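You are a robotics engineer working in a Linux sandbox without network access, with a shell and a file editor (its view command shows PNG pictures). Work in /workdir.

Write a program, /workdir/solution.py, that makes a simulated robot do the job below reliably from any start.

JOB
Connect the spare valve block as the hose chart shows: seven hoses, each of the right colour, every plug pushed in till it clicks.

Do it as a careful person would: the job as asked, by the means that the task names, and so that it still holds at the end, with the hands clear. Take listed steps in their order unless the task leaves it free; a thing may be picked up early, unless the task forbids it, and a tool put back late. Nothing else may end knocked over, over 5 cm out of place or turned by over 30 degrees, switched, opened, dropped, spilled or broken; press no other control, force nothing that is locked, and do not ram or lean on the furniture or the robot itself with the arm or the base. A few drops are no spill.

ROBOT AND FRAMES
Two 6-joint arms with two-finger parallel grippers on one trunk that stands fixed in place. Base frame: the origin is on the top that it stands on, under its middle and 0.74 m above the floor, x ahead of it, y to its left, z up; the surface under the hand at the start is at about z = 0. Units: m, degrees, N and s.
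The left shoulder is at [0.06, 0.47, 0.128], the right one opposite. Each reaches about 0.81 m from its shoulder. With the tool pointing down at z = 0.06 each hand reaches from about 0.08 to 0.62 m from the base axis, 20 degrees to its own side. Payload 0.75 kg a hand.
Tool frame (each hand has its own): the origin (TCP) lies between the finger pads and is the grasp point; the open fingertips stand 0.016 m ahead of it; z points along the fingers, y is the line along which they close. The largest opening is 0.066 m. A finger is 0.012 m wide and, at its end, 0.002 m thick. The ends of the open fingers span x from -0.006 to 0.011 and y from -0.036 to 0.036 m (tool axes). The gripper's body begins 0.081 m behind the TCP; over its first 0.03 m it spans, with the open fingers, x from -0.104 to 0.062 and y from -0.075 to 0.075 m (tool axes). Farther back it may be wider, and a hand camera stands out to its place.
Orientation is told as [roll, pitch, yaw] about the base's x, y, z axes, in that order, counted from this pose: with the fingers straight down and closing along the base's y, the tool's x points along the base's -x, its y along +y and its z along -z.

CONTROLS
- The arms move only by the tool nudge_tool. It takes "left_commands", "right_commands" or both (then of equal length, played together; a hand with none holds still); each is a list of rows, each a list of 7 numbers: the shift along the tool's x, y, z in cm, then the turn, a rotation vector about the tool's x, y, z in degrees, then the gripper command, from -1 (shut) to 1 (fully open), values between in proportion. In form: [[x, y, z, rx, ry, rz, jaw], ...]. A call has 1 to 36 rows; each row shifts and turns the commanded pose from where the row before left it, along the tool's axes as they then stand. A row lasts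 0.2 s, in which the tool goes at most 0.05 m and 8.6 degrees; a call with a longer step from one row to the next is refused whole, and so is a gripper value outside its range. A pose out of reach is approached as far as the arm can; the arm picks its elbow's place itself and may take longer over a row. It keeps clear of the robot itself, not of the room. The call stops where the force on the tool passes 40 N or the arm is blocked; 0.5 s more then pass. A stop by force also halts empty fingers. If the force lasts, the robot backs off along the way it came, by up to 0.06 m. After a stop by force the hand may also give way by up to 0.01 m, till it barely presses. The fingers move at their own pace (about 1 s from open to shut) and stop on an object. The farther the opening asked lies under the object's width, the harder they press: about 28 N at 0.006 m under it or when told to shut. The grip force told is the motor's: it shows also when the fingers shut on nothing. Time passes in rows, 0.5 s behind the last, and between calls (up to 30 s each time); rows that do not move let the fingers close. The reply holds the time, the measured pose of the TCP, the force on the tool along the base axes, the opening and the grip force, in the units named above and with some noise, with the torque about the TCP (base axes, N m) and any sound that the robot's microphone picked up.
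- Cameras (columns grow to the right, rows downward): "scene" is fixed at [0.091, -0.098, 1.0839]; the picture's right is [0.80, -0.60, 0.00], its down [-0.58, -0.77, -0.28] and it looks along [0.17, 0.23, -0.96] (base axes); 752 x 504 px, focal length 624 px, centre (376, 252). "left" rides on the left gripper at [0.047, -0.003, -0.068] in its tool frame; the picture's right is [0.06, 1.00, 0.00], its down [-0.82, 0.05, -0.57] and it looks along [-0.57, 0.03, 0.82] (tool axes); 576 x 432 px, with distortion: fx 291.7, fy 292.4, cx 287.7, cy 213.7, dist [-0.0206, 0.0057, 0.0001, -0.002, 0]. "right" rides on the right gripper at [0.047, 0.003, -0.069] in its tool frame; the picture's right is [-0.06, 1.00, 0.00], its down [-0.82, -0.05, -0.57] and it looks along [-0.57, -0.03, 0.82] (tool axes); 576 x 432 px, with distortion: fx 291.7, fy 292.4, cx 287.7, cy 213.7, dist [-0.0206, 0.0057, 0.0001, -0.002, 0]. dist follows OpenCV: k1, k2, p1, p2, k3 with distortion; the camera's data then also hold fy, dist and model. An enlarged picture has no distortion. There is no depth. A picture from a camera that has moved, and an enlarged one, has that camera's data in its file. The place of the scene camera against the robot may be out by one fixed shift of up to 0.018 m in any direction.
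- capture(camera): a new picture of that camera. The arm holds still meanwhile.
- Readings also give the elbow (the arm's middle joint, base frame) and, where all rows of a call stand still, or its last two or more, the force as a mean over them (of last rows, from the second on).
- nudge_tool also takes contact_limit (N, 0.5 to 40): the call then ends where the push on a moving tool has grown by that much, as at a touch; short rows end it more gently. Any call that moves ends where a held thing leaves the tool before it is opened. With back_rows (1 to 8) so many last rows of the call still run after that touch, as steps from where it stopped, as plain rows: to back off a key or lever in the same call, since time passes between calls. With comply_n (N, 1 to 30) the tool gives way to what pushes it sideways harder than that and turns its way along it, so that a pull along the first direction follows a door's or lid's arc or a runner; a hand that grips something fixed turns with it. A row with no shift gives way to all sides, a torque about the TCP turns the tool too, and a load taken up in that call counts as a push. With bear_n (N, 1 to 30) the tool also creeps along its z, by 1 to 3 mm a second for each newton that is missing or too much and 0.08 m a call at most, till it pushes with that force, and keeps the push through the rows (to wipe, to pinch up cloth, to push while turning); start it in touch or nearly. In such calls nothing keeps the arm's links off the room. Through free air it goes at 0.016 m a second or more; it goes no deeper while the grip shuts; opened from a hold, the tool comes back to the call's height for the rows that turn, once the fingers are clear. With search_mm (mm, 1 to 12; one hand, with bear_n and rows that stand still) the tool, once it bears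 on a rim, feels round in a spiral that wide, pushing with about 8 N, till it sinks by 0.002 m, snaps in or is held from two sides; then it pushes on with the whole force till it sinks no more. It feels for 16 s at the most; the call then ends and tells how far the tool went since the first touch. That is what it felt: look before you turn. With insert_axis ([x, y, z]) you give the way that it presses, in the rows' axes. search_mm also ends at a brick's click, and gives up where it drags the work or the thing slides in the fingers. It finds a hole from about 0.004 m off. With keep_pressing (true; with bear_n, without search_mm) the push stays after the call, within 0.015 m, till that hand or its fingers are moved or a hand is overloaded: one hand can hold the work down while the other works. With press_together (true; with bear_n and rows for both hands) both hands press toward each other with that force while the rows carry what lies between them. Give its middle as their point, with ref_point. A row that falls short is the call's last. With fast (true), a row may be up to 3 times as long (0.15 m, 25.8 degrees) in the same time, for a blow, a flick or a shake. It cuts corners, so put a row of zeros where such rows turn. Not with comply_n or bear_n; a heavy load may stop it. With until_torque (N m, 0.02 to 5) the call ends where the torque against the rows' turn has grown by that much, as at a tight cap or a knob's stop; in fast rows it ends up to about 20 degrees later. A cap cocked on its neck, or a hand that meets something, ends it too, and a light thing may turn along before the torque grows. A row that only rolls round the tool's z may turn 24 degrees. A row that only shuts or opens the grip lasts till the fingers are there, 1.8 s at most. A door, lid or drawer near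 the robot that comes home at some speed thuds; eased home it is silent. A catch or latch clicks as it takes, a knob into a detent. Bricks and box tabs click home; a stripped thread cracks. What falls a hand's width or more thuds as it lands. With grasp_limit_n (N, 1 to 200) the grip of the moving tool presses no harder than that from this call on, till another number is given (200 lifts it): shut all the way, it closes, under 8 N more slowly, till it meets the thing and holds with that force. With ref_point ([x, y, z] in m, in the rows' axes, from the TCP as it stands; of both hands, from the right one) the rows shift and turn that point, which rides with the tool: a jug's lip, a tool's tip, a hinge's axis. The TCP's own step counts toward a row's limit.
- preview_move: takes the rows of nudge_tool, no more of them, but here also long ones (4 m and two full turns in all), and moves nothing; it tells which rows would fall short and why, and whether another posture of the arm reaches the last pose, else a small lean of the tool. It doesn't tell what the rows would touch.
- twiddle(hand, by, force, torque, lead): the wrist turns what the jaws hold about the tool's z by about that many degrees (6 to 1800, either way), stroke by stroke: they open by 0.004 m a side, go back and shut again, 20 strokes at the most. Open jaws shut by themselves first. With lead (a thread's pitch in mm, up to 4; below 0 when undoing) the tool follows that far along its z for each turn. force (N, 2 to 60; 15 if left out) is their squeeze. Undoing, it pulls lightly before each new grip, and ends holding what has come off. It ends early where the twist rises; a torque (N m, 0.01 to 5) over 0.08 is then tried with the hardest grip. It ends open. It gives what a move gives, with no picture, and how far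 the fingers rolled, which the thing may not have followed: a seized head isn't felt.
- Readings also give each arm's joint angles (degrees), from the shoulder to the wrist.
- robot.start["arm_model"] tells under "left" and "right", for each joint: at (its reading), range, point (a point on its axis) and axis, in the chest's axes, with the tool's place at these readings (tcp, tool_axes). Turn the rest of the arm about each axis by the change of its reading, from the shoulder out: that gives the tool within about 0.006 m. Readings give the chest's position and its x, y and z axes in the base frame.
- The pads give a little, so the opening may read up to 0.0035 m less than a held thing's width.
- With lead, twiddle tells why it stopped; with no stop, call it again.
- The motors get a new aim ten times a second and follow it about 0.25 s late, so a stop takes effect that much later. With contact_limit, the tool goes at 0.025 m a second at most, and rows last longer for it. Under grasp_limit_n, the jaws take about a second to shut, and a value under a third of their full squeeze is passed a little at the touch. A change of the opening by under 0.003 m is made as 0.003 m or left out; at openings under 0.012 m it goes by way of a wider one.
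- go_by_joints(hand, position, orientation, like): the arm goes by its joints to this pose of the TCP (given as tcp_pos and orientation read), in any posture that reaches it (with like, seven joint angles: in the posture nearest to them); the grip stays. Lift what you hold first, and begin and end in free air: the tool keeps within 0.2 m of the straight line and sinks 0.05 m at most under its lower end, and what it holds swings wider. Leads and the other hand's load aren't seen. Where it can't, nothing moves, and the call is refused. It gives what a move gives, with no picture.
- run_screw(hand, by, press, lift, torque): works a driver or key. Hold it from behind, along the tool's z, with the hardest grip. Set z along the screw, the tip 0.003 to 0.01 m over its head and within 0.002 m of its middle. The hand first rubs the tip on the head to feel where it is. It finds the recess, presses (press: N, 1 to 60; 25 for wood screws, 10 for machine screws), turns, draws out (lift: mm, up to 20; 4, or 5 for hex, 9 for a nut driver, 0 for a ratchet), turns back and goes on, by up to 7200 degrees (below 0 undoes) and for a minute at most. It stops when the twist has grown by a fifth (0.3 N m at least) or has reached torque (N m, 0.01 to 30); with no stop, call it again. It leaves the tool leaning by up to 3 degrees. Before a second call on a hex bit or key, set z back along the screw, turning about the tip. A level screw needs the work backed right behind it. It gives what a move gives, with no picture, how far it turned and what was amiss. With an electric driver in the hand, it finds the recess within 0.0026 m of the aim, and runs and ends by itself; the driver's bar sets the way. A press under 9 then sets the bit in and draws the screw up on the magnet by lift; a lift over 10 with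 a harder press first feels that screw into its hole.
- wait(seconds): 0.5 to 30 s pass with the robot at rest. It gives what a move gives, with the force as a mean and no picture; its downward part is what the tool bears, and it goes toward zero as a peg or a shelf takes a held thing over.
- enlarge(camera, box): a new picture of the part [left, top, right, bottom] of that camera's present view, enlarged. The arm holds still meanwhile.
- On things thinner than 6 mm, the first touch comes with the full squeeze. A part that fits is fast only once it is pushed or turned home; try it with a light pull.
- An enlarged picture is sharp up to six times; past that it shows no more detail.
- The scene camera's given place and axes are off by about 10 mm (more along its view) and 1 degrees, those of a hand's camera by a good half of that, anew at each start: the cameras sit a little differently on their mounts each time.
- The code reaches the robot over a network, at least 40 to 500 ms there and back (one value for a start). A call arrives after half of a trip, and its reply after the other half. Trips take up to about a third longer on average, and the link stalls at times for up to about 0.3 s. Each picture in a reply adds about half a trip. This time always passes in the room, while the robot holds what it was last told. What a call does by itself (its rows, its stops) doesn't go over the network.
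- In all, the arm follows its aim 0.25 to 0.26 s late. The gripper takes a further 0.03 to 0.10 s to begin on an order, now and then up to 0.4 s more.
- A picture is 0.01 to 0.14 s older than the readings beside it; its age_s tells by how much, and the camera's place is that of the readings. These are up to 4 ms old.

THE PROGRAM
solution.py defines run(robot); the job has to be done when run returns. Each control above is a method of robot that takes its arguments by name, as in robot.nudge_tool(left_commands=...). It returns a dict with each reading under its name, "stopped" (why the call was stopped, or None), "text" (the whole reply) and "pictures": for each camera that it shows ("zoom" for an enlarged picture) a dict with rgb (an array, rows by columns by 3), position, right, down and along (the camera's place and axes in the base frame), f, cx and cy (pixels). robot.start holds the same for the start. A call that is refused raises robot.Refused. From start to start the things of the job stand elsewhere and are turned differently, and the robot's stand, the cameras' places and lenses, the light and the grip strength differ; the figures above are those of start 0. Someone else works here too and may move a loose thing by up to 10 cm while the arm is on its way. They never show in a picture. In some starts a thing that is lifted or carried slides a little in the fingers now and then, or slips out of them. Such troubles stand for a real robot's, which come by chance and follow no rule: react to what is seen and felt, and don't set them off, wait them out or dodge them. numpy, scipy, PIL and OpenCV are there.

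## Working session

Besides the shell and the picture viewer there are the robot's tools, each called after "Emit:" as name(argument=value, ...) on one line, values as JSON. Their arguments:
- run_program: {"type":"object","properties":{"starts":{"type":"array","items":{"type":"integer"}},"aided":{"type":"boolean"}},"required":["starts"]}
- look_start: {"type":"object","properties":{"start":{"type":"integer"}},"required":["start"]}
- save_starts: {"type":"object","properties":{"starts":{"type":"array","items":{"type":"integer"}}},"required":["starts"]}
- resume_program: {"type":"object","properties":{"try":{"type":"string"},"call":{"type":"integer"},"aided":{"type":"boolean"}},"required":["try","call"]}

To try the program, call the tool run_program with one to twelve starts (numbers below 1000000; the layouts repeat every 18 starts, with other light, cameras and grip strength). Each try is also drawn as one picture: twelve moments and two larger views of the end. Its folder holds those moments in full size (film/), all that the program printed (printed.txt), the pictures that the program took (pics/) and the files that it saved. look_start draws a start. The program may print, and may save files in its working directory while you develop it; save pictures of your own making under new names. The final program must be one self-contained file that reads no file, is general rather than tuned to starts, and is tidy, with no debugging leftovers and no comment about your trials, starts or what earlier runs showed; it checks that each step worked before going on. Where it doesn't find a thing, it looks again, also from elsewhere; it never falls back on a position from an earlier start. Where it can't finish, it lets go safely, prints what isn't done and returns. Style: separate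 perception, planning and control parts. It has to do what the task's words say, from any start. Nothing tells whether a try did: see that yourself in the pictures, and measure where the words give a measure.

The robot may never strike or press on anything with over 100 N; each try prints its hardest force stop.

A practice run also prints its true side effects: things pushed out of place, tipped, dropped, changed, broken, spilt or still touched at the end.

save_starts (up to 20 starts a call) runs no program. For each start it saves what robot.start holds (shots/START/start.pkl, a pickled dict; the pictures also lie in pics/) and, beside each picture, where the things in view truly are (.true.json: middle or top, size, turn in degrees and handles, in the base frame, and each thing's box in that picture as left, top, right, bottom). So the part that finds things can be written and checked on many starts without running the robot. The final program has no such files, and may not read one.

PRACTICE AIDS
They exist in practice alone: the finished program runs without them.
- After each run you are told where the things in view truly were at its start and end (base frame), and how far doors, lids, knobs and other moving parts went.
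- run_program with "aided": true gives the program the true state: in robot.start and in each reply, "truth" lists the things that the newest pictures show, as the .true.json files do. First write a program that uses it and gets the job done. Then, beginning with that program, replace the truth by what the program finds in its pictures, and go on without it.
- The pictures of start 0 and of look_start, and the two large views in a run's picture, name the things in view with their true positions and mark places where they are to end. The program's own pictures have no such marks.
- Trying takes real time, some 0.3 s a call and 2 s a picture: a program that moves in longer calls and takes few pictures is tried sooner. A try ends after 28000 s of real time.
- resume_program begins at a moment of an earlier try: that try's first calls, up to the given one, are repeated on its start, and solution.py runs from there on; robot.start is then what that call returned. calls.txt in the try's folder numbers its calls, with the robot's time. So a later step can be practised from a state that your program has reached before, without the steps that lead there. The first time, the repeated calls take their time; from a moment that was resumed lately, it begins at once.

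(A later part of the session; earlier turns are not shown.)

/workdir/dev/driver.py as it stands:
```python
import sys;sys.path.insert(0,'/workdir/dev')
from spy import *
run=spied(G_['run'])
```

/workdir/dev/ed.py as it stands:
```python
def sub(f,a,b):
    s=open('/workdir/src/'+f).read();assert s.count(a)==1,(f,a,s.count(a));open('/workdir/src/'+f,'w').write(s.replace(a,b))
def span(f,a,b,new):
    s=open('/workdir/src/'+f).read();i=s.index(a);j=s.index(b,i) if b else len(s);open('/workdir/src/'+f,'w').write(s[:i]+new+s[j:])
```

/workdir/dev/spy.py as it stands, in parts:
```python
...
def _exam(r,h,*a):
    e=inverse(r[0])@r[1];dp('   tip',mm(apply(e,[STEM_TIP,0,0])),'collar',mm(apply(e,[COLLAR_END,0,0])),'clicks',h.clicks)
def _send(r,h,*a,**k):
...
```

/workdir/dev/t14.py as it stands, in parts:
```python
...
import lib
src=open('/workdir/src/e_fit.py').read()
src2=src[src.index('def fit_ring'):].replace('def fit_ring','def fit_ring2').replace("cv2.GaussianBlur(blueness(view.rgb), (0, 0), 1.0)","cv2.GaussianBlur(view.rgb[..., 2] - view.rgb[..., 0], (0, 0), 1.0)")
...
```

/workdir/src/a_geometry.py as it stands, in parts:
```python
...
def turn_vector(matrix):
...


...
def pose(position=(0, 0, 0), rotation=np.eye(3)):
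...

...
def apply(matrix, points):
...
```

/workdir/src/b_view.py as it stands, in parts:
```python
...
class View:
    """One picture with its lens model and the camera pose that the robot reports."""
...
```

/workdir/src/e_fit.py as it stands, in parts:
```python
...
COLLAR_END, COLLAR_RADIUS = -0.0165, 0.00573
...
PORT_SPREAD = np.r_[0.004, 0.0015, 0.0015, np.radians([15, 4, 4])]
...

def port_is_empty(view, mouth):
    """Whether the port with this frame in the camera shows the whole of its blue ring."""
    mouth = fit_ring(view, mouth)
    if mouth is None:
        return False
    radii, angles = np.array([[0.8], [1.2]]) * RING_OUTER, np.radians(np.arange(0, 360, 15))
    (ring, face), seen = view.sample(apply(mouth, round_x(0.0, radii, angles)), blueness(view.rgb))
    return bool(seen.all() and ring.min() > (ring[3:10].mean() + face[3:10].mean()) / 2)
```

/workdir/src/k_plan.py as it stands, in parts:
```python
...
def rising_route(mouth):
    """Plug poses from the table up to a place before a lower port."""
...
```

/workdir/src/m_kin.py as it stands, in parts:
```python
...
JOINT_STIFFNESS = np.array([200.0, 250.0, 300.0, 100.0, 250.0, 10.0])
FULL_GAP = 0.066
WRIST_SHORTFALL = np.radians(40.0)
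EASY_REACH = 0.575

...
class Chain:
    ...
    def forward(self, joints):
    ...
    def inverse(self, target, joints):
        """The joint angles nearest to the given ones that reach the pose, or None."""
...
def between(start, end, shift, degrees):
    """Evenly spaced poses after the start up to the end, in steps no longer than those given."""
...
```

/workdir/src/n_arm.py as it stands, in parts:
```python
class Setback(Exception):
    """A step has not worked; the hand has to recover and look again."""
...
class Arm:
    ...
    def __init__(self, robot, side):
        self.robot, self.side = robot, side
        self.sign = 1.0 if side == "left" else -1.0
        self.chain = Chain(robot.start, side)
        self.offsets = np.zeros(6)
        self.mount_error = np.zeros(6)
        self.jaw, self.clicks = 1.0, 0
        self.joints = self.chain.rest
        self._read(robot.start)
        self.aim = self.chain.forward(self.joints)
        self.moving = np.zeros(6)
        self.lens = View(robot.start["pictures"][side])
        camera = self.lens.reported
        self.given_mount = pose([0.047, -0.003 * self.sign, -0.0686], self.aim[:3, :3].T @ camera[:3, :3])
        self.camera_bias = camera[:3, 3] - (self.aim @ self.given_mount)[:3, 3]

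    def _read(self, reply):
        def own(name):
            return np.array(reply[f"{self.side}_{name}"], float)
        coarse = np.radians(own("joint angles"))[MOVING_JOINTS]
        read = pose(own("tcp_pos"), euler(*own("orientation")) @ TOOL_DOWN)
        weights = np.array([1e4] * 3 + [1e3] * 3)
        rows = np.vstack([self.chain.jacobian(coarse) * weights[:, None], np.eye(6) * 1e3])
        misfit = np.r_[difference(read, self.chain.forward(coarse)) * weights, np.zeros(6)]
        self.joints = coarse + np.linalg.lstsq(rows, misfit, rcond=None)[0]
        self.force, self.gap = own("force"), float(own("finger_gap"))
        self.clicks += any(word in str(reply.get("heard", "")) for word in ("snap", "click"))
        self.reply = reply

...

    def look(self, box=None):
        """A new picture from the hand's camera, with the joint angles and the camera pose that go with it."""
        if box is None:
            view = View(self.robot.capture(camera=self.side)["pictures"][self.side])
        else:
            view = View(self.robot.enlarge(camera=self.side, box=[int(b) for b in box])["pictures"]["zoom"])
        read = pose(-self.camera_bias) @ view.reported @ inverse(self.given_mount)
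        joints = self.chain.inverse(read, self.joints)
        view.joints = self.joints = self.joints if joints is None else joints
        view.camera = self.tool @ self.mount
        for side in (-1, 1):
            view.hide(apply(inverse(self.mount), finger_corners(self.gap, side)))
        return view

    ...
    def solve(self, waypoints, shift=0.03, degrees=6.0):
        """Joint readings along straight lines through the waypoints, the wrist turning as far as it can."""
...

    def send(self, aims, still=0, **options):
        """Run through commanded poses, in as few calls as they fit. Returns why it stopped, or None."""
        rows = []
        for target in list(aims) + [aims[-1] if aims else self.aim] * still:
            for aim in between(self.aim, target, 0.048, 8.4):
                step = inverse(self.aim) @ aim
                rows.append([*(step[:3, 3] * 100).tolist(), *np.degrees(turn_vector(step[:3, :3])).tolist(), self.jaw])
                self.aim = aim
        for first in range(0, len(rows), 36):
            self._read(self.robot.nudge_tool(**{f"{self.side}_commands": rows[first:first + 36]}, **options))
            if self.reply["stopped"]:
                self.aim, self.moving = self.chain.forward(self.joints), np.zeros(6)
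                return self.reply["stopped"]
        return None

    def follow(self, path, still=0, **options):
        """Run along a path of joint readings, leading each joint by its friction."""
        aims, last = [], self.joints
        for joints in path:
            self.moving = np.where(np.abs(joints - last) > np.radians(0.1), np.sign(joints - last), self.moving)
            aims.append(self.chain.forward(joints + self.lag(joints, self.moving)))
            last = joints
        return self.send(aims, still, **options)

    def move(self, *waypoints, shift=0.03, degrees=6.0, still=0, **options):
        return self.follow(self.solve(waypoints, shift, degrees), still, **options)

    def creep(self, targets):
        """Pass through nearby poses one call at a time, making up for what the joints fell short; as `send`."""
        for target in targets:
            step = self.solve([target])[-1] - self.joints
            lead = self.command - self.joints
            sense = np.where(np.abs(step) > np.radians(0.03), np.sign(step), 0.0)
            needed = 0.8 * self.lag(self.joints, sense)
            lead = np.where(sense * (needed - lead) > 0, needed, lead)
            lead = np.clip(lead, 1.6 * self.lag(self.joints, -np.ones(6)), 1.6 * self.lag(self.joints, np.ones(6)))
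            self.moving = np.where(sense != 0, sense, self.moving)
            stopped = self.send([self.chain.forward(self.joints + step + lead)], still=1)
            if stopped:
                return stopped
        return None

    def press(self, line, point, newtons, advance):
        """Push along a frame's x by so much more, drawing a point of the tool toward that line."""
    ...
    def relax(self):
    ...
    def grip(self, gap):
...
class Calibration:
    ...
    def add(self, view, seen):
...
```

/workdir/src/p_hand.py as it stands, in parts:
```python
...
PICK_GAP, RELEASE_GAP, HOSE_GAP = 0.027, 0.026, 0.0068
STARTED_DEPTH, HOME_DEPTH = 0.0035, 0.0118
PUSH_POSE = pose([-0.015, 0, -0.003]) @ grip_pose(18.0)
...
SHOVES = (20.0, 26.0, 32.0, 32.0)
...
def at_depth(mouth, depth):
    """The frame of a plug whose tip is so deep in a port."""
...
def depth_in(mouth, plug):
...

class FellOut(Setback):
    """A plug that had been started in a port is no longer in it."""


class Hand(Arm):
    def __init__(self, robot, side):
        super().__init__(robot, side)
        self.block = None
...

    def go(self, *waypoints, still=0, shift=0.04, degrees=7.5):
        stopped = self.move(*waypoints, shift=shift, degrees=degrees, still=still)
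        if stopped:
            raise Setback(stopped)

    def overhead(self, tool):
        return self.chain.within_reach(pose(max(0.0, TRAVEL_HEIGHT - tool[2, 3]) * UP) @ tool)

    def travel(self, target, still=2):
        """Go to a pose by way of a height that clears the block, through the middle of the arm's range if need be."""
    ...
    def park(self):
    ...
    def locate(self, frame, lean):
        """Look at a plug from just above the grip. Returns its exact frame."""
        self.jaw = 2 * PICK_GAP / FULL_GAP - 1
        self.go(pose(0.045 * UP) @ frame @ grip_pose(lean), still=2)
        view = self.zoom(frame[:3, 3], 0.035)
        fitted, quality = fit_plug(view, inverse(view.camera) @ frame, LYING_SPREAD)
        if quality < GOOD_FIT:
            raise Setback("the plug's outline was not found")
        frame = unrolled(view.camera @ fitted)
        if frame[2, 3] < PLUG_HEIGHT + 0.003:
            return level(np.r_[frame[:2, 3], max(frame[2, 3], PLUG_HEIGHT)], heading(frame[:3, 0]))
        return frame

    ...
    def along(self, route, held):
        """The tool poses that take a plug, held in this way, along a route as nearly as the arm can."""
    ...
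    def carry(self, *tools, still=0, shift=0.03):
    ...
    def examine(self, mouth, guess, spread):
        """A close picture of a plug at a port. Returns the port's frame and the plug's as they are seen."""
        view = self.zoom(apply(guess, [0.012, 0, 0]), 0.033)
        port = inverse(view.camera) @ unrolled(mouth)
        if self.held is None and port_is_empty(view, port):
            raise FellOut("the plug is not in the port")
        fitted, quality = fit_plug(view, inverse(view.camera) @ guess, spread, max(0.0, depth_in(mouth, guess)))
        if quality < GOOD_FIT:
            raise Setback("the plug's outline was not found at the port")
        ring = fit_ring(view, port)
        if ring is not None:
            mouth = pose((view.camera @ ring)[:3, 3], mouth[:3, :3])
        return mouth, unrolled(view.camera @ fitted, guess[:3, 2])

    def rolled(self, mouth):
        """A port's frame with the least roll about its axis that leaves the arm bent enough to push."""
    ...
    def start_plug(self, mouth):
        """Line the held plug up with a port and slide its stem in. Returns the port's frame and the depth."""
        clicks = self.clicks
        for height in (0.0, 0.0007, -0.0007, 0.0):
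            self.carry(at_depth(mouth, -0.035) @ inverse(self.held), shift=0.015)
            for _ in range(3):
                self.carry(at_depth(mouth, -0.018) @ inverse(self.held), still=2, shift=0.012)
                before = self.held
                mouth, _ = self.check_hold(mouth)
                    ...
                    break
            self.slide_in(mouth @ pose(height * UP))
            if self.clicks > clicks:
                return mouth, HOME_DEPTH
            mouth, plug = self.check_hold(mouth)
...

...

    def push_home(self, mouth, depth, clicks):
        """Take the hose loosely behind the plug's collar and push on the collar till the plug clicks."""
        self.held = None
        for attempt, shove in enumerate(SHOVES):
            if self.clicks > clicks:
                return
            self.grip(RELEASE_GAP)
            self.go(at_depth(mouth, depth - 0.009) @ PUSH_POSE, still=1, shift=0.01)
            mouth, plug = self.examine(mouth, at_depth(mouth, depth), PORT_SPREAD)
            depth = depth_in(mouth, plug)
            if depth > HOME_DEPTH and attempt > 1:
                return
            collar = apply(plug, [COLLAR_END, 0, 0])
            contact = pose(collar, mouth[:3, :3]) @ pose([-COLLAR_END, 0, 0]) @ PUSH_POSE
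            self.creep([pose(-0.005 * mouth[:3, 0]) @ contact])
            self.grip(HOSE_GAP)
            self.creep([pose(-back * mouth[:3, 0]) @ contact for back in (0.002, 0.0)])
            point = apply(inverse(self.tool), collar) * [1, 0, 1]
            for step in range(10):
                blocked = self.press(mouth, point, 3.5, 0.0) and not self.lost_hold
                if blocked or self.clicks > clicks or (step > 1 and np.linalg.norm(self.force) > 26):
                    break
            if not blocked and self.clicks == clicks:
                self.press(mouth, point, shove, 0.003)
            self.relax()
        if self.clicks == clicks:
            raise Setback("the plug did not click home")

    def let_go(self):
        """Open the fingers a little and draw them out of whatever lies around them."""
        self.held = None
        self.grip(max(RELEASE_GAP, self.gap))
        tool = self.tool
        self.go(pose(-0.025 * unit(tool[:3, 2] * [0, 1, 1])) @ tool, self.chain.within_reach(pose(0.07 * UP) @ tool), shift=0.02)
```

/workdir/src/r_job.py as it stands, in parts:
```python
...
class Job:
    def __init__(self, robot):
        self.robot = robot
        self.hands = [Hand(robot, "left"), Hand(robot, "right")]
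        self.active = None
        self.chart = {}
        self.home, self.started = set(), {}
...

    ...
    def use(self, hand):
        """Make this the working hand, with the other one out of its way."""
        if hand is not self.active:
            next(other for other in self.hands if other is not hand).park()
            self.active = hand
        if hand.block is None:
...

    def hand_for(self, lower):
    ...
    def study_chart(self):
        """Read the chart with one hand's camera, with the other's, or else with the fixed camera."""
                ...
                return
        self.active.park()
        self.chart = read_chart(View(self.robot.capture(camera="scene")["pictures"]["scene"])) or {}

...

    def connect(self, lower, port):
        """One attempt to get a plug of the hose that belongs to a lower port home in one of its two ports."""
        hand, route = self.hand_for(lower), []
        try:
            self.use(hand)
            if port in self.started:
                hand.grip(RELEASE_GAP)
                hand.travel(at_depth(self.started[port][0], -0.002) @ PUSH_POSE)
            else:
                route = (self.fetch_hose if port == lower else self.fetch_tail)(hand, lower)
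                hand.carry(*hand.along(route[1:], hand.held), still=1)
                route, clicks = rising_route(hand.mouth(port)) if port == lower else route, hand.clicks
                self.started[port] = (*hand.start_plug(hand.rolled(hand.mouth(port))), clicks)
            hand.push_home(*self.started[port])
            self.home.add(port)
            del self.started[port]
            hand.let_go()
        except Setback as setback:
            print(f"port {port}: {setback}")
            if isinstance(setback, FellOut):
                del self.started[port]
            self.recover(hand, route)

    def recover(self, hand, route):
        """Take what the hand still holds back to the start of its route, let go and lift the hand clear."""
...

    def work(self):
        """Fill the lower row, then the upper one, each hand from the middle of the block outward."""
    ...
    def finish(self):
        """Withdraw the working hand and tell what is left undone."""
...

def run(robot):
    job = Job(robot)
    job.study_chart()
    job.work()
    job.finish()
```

```bash
cd /workdir && grep -n "== D" -B22 runs/031_start11/detail.txt | cut -c1-150; echo; grep -n "== 6" -B22 runs/030_start0/detail.txt | cut -c1-150; echo; grep -h -A6 "^   press [23][0-9].*" runs/03[01]*/detail.txt | grep "tip" | awk '{print $2,$3}' | tr -d '[' | awk '{printf "%s ", $1}'
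```

```text
458-   press 1.2 [-10.6   0.2   0.4] [-7.  5.  3.] 14.5  
459-   press 1.2 [-10.2   0.1   0.4] [-12.  13.   3.] 14.5  
460-   press 1.2 [-9.3 -0.2  0.4] [-16.  22.   2.] 14.5  
461-   press 1.2 [-9.1 -0.1  0.3] [-15.  14.   3.] 14.5  
462-   press 1.2 [-8.3 -0.4  0.7] [-12.   6.   5.] 14.5  
463-   press 1.2 [-8.  -0.5  0.2] [-18.  17.   6.] 14.5  
464-   press 1.2 [-5.8 -0.3 -0.1] [-20.  19.   4.] 14.5  
465-   #112 call 634 fit q 0.33 [-0.5 -0.5  0.6] [-0.6  0.4  0.6]
466-   ring [-0.4 -0.2  0.7]
467-   tip [ 6.9 -0.  -0.2] collar [-34.4  -0.9   0.4] clicks 4
468-   ring [-0.   0.1 -0.5]
469-   #113 call 637 fit q 0.46 [-0.  -0.8 -0.5] [-0.7  0.2  2.8]
470-   ring [-0.   0.1 -0.5]
471-   tip [ 6.9  0.2 -0.1] collar [-34.4  -1.8   0.1] clicks 4
472-   creep err [ 1.9 -1.6  4.2] [-0.8 -0.   0.4] F [ 1.2 -2.1 -7. ]
473-   creep err [-0.8 -0.7  2.1] [ 0.   0.6 -0. ] F [-12.8  14.2  -8.8]
474-   press 3.5 [-34.2  -3.2   0.2] [  2. -11.  -2.] 7.1  
475-   press 3.5 [-34.1  -2.9   0.2] [-10.   2.  -3.] 7.1  
476-   press 3.5 [-33.9  -2.6   0.2] [-12.  -3.  -2.] 7.1  
477-   press 3.5 [-32.1  -0.6  -0.1] [ -8. -14.   1.] 7.1  
478-   press 3.5 [-31.6   1.2  -0.2] [-25.  11.  -3.] 7.4  
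479-   press 20.0 [-28.9   1.    1.1] [-37.   7.  -4.] 7.8  
480:== D home call 650 t 968.6

239-   press 1.2 [-9.7 -0.1  0.2] [-13. -17.  -2.] 14.5  
240-   press 1.2 [-9.3 -0.3  0.2] [-15. -16.  -2.] 14.5  
241-   press 1.2 [-8.5  0.   0.3] [-17. -21.  -2.] 14.5  
242-   press 1.2 [-8.2  0.1  0.3] [-10.  -6.   3.] 14.5  
243-   press 1.2 [-7.7  0.2  0.3] [-16. -14.   0.] 14.5  
244-   press 1.2 [-6.5  0.2  0.4] [-17. -15.  -1.] 14.5  
245-   press 1.2 [-5.   0.2  0.2] [-16. -12.  -0.] 14.5  
246-   #88 call 371 fit q 0.30 [ 0.  -0.2  0.5] [-1.  -1.3 -0.5]
247-   ring [ 0.2 -0.5 -0.1]
248-   tip [ 7.6 -0.1  0. ] collar [-33.7   0.1  -1. ] clicks 1
249-   ring [ 0.2  0.3 -0.1]
250-   #89 call 374 fit q 0.37 [-0.2  0.4 -0.6] [ 0.4 -1.2 -0.3]
251-   ring [ 0.2  0.3 -0.1]
252-   tip [ 7.2 -0.1 -0. ] collar [-34.1   0.2  -0.9] clicks 1
253-   creep err [-2.5 -2.   0.5] [0.  0.2 0.1] F [ -9.6 -15.8  -0.1]
254-   creep err [-1.8 -1.7 -3.4] [-0.2  0.3  0.1] F [-10.7 -17.   -1.2]
255-   press 3.5 [-32.9  -1.    0.3] [-12. -18.  -0.] 7.1  
256-   press 3.5 [-32.7  -0.8   0.3] [-10.  -8.   0.] 7.4  
257-   press 3.5 [-32.6  -0.6   0.3] [-8. -2.  4.] 7.4  
258-   press 3.5 [-32.4  -0.3   0.3] [-18. -12.   0.] 7.4  
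259-   press 3.5 [-31.8   0.2   1.6] [-22. -19.  -1.] 7.6  
260-   press 20.0 [-29.8   0.2   1.6] [-34. -14.  -0.] 7.4  
261:== 6 home call 387 t 622.0

9.8 11.1 7.6 10.7 10.3 9.4 10.7 12.3 11. 11.2 11.2 10.7 11. 8.9 9.5 10. 10.7 9.1 10.2 10.4 11.4 10.9 11.5 10.7 9.1 11.9 8.4 10.4 10.5 10.5 9.9 
```

```bash
cd /workdir/dev && cp -r ../src ../src_031 && python - <<'E'
from ed import *
sub('p_hand.py','STARTED_DEPTH, HOME_DEPTH = 0.0035, 0.0118','STARTED_DEPTH, HOME_DEPTH, FULL_DEPTH = 0.0035, 0.0127, 0.0135')
sub('p_hand.py','''class FellOut(Setback):
    """A plug that had been started in a port is no longer in it."""
''','''class FellOut(Setback):
    """A plug that had been started in a port is no longer in it."""


class Unclear(Setback):
    """A picture that does not show what it was taken for."""
''')
sub('p_hand.py','''raise Setback("the plug's outline was not found at the port")''','''raise Unclear("the plug's outline was not found at the port")''')
sub('p_hand.py','''raise Setback("the plug's outline was not found")''','''raise Unclear("the plug's outline was not found")''')
sub('p_hand.py','return mouth, HOME_DEPTH','return mouth, FULL_DEPTH')
span('p_hand.py','    def push_home(','    def let_go(','''    def push_home(self, mouth, depth, clicks):
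        """Push on a started plug till it has clicked and is seen to be all the way in."""
        self.held = None
        for attempt, shove in enumerate(SHOVES):
            clicked = self.clicks > clicks
            expected = FULL_DEPTH if clicked else depth
            self.grip(RELEASE_GAP)
            self.go(at_depth(mouth, expected - 0.009) @ PUSH_POSE, still=1, shift=0.01)
            try:
                mouth, plug = self.examine(mouth, at_depth(mouth, expected), PORT_SPREAD)
            except Unclear:
                if clicked:
                    return
                raise
            depth = depth_in(mouth, plug)
            if depth > HOME_DEPTH and (clicked or attempt > 1):
                return
            self.push_collar(mouth, plug, 5.0 if clicked else shove)
            if clicked:
                return
        if self.clicks == clicks:
            raise Setback("the plug did not click home")

    def push_collar(self, mouth, plug, shove):
        """Take the hose loosely behind a plug's collar and push on the collar, ever harder, till there is a click."""
        clicks, collar = self.clicks, apply(plug, [COLLAR_END, 0, 0])
        contact = pose(collar, mouth[:3, :3]) @ pose([-COLLAR_END, 0, 0]) @ PUSH_POSE
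        self.creep([pose(-0.005 * mouth[:3, 0]) @ contact])
        self.grip(HOSE_GAP)
        self.creep([pose(-back * mouth[:3, 0]) @ contact for back in (0.002, 0.0)])
        point = apply(inverse(self.tool), collar) * [1, 0, 1]
        for step in range(10):
            blocked = self.press(mouth, point, 3.5, 0.0) and not self.lost_hold
            if blocked or self.clicks > clicks or (step > 1 and np.linalg.norm(self.force) > 26):
                break
        if not blocked and self.clicks == clicks:
            self.press(mouth, point, shove, 0.003)
        self.relax()

''')
span('n_arm.py','    def look(','        read = pose(-self.camera_bias)','''    def _call(self, control, **arguments):
        try:
            return getattr(self.robot, control)(**arguments)
        except self.robot.Refused as refusal:
            raise Setback(f"the robot refused {control}: {refusal}") from refusal

    def look(self, box=None):
        """A new picture from the hand's camera, with the joint angles and the camera pose that go with it."""
        if box is None:
            view = View(self._call("capture", camera=self.side)["pictures"][self.side])
        else:
            view = View(self._call("enlarge", camera=self.side, box=[int(b) for b in box])["pictures"]["zoom"])
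''')
span('n_arm.py','    def send(','    def follow(','''    def send(self, aims, still=0):
        """Run through commanded poses, in as few calls as they fit. Returns why it stopped, or None."""
        poses = [self.aim]
        for target in list(aims) + [aims[-1] if aims else self.aim] * still:
            poses += between(poses[-1], target, ROW_SHIFT, ROW_TURN)
        for first in range(0, len(poses) - 1, CALL_ROWS):
            part = poses[first:first + CALL_ROWS + 1]
            rows = [[*(step[:3, 3] * 100).tolist(), *np.degrees(turn_vector(step[:3, :3])).tolist(), self.jaw]
                    for step in (inverse(before) @ after for before, after in zip(part, part[1:]))]
            self._read(self._call("nudge_tool", **{f"{self.side}_commands": rows}))
            self.aim = part[-1]
            if self.reply["stopped"]:
                self.aim, self.moving = self.chain.forward(self.joints), np.zeros(6)
                return self.reply["stopped"]
        return None

''')
sub('n_arm.py','def follow(self, path, still=0, **options):','def follow(self, path, still=0):')
sub('n_arm.py','return self.send(aims, still, **options)','return self.send(aims, still)')
span('n_arm.py','    def move(','    def creep(','''    def go(self, *waypoints, still=0, shift=0.04, degrees=7.5):
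        """Move along straight lines through the waypoints, then hold still for so many rows."""
        stopped = self.follow(self.solve(waypoints, shift, degrees), still)
        if stopped:
            raise Setback(stopped)

''')
span('p_hand.py','    def go(self','    def overhead(','')
sub('m_kin.py','FULL_GAP = 0.066\n','FULL_GAP = 0.066\nROW_SHIFT, ROW_TURN, CALL_ROWS = 0.048, 8.4, 36\n')
sub('e_fit.py','.x)\n\n\n\n\ndef port_is_empty','.x)\n\n\ndef port_is_empty')
E
grep -n "\.move(\|camera_bias\|lens" ../src/*.py | head -20; cat data.py
```

```text
../src/b_view.py:6:    """One picture with its lens model and the camera pose that the robot reports."""
../src/n_arm.py:23:        self.lens = View(robot.start["pictures"][side])
../src/n_arm.py:24:        camera = self.lens.reported
../src/n_arm.py:26:        self.camera_bias = camera[:3, 3] - (self.aim @ self.given_mount)[:3, 3]
../src/n_arm.py:70:        read = pose(-self.camera_bias) @ view.reported @ inverse(self.given_mount)
../src/n_arm.py:81:        half = max(self.lens.size[1] / 12, radius / seen[2] * self.lens.focal[0]) * self.lens.size / self.lens.size[1]
../src/n_arm.py:82:        half = np.minimum(half, self.lens.size / 2)
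../src/n_arm.py:83:        middle = np.clip(self.lens.pixels(seen), half, self.lens.size - half)
from exp import *
def unpack(d):
    v=View.__new__(View);v.__dict__.update(d);v.rgb=v.rgb.astype(np.float32);return v
def survey(s):
    d=pickle.load(open(glob.glob(f'/workdir/runs/02[01]_start{s}/data.pkl')[0],'rb'))
    for a in d.values():
        a['views']=[unpack(v) for v in a['views']];arm=a['arm'];a['mount']=mount=arm['given_mount']@small_pose(arm['mount_error'])
        for v in a['views']:
            v.hidden=np.zeros(v.rgb.shape[:2],np.uint8)
            for sg in (-1,1): v.hide(apply(inverse(mount),finger_corners(0.066,sg)))
    return d
def true_plugs(s):
    out={}
    for f in glob.glob(f'/workdir/shots/{s}/pics/*.true.json'):
        col=None
        for t in json.load(open(f))['things']:
            if 'air hose' in t['name']: col=t['name'].split()[0]
            if t['name']=='hose plug': out[tuple(t['centre'])]=(t['yaw']+90,t['tilt'],col)
    return out
def ortho(v,x0,x1,y0,y1,step=0.001,z=0.007):
    g=plane_grid(np.array([(x0+x1)/2,(y0+y1)/2,z]),np.array([0,-1.,0]),np.array([-1.,0,0]),(y1-y0)/2,(x1-x0)/2,step)
    im,ok=v.sample(apply(inverse(v.camera),g));return im*ok[...,None]
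def tile(ims,c,out='/workdir/v/a.png'):
    h=max(i.shape[0] for i in ims);w=max(i.shape[1] for i in ims);r=(len(ims)+c-1)//c
    M=np.zeros((r*h,c*w,3),np.uint8)
    for k,i in enumerate(ims): M[k//c*h:k//c*h+i.shape[0],k%c*w:k%c*w+i.shape[1]]=i
    cv2.imwrite(out,M)
def drawplug(im,v,P,col=(0,255,0),k=1):
    pts,tan=plug_edges(inverse(P)[:3,3])
    for p,t in zip(pts,tan):
        q=((v.pixels(apply(P,[p-t*.3,p+t*.3]))+.5)*k-.5)*8
        cv2.line(im,tuple(q[0].astype(int)),tuple(q[1].astype(int)),col,1,cv2.LINE_AA,3)
    return im
def closeups(s,run='022'):
    D=pickle.load(open(f'/workdir/runs/{run}_start{s}/data.pkl','rb'))
    for d in D: d['v']=unpack(d['v'])
    return D
def crop(v,P,w=400,h=500,gamma=.7,R=0.032):
    k=h/(2*R/P[2,3]*v.focal[0]);im=cv2.resize(bgr(np.clip((v.rgb/255)**gamma*255,0,255)),None,fx=k,fy=k,interpolation=cv2.INTER_CUBIC);drawplug(im,v,P,k=k)
    c=(v.pixels(P[:3,3])*k).astype(int);im=cv2.copyMakeBorder(im,h,h,w,w,0);return im[c[1]+h//2:c[1]+h+h//2,c[0]+w//2:c[0]+w+w//2]
def offline(run,n):
    class U(pickle.Unpickler):
        def persistent_load(s,p): return None
    return U(open(f'/workdir/runs/{run}/ck_{n}.pkl','rb')).load()[0]
def surveys(run):
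    out=[]
    for d in pickle.load(open(f'/workdir/runs/{run}/data.pkl','rb')):
        if d['tag']=='survey': out.append(d)
    return out
def resurvey(d):
    S=Survey(d['block'],d['roots']);S.solids=d.get('solids',S.solids)
    for v in d['views']: S.add(unpack(v))
    return S
def draw_survey(S,tails,free,k=.7,box=(0.0,0.65,-0.55,0.55)):
    x0,x1,y0,y1=box;im=None
    for v in S.views:
        o=ortho(v,*box);g=plane_grid(np.array([(x0+x1)/2,(y0+y1)/2,0]),np.array([0,-1.,0]),np.array([-1.,0,0]),(y1-y0)/2,(x1-x0)/2,0.001)
        dist=np.where(o.sum(-1)>0,np.linalg.norm(g-v.camera[:3,3],axis=-1),9)
        if im is None: im,best=o,dist
        else: m=dist<best;im[m]=o[m];best=np.minimum(best,dist)
    im=bgr(im);px=lambda P:(int((y1-P[1])*1000),int((x1-P[0])*1000))
    for p in S.plugs:
        if p.score>0.6: cv2.arrowedLine(im,px(p.centre),px(apply(p.frame,[0.03,0,0])),(0,0,255),1)
    for p,c in free:
        cv2.polylines(im,[np.array([px(q) for q in c])],False,(0,255,0),1);cv2.putText(im,'%.2f'%p.score,px(p.centre+[0,-0.01,0]),0,0.55,(255,0,255),2)
    for n,p in tails.items(): cv2.putText(im,n,px(p.centre+[-0.04,0.005,0]),0,0.8,(0,255,255),2)
    return cv2.resize(im,None,fx=k,fy=k,interpolation=cv2.INTER_AREA)
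```

```bash
cd /workdir/dev && python - <<'E'
from ed import *
sub('p_hand.py','''

class Unclear(Setback):
    """A picture that does not show what it was taken for."""
''','')
sub('p_hand.py','''raise Unclear("the plug's outline was not found at the port")''','''raise Setback("the plug's outline was not found at the port")''')
sub('p_hand.py','''raise Unclear("the plug's outline was not found")''','''raise Setback("the plug's outline was not found")''')
sub('p_hand.py','''        clicks = self.clicks
        for height in''','''        self.clicked = False
        for height in''')
sub('p_hand.py','''            if self.clicks > clicks:
                return mouth, FULL_DEPTH''','''            if self.clicked:
                return mouth, FULL_DEPTH''')
span('p_hand.py','    def push_home(','    def let_go(','''    def return_to(self, mouth):
        """Bring the empty hand back behind a plug that has been started in a port."""
        self.grip(RELEASE_GAP)
        self.travel(at_depth(mouth, -0.002) @ PUSH_POSE)
        self.clicked = False

    def inspect(self, mouth, depth):
        """Let go of a plug that is about so deep in a port and look at it. Returns the port's frame and the plug's."""
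        self.held = None
        self.grip(RELEASE_GAP)
        self.go(at_depth(mouth, depth - 0.009) @ PUSH_POSE, still=1, shift=0.01)
        return self.examine(mouth, at_depth(mouth, depth), PORT_SPREAD)

    def push_collar(self, mouth, plug, shove):
        """Take the hose loosely behind a plug's collar and push on the collar, ever harder, till there is a click."""
        collar = apply(plug, [COLLAR_END, 0, 0])
        contact = pose(collar, mouth[:3, :3]) @ pose([-COLLAR_END, 0, 0]) @ PUSH_POSE
        self.creep([pose(-0.005 * mouth[:3, 0]) @ contact])
        self.grip(HOSE_GAP)
        self.creep([pose(-back * mouth[:3, 0]) @ contact for back in (0.002, 0.0)])
        point = apply(inverse(self.tool), collar) * [1, 0, 1]
        for step in range(10):
            blocked = self.press(mouth, point, 3.5, 0.0) and not self.lost_hold
            if blocked or self.clicked or (step > 1 and np.linalg.norm(self.force) > 26):
                break
        if not blocked and not self.clicked:
            self.press(mouth, point, shove, 0.003)
        self.relax()

    def push_home(self, mouth, depth):
        """Push a started plug in till it clicks, or till it is seen at its full depth after several pushes."""
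        for pushes, shove in enumerate(SHOVES):
            if self.clicked:
                return
            mouth, plug = self.inspect(mouth, depth)
            depth = depth_in(mouth, plug)
            if depth > HOME_DEPTH and pushes > 1:
                return
            self.push_collar(mouth, plug, shove)
        if not self.clicked:
            raise Setback("the plug did not click home")

    def confirm(self, mouth):
        """Check that a plug that has clicked is all the way in, and push it on if it is not."""
        for shove in (5.0, SHOVES[0]):
            mouth, plug = self.inspect(mouth, FULL_DEPTH)
            if depth_in(mouth, plug) > HOME_DEPTH:
                return
            self.clicked = False
            self.push_collar(mouth, plug, shove)

''')
sub('n_arm.py','self.jaw, self.clicks = 1.0, 0','self.jaw, self.clicked = 1.0, False')
sub('n_arm.py','self.clicks += any(','self.clicked |= any(')
span('r_job.py','    def connect(','    def recover(','''    def connect(self, lower, port):
        """One attempt to get a plug of the hose that belongs to a lower port home in one of its two ports."""
        hand, route = self.hand_for(lower), []
        try:
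            self.use(hand)
            if port in self.started:
                hand.return_to(self.started[port][0])
            else:
                route = (self.fetch_hose if port == lower else self.fetch_tail)(hand, lower)
                hand.carry(*hand.along(route[1:], hand.held), still=1)
                route = rising_route(hand.mouth(port)) if port == lower else route
                self.started[port] = hand.start_plug(hand.rolled(hand.mouth(port)))
            hand.push_home(*self.started[port])
            self.home.add(port)
            hand.confirm(self.started.pop(port)[0])
            hand.let_go()
        except Setback as setback:
            print(f"port {port}: {setback}")
            if isinstance(setback, FellOut):
                self.started.pop(port, None)
                self.home.discard(port)
            self.recover(hand, route)

''')
span('r_job.py','def run(robot):','','''def run(robot):
    job = Job(robot)
    try:
        job.study_chart()
        job.work()
    except (Setback, robot.Refused, ValueError, cv2.error) as error:
        print(f"The work had to stop: {error}")
        job.recover(job.active, [])
    job.finish()
''')
sub('r_job.py','''        self.active = None
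''','''        self.active = self.hands[1]
''')
sub('r_job.py','''            next(other for other in self.hands if other is not hand).park()
''','''            self.active.park()
''')
s=open('spy.py').read()
s=s.replace("'clicks',h.clicks","'clicked',h.clicked")
open('spy.py','w').write(s)
E
cp driver.py ../solution.py; python -c "
from spy import *
print('ok')"
```

```text
ok
```

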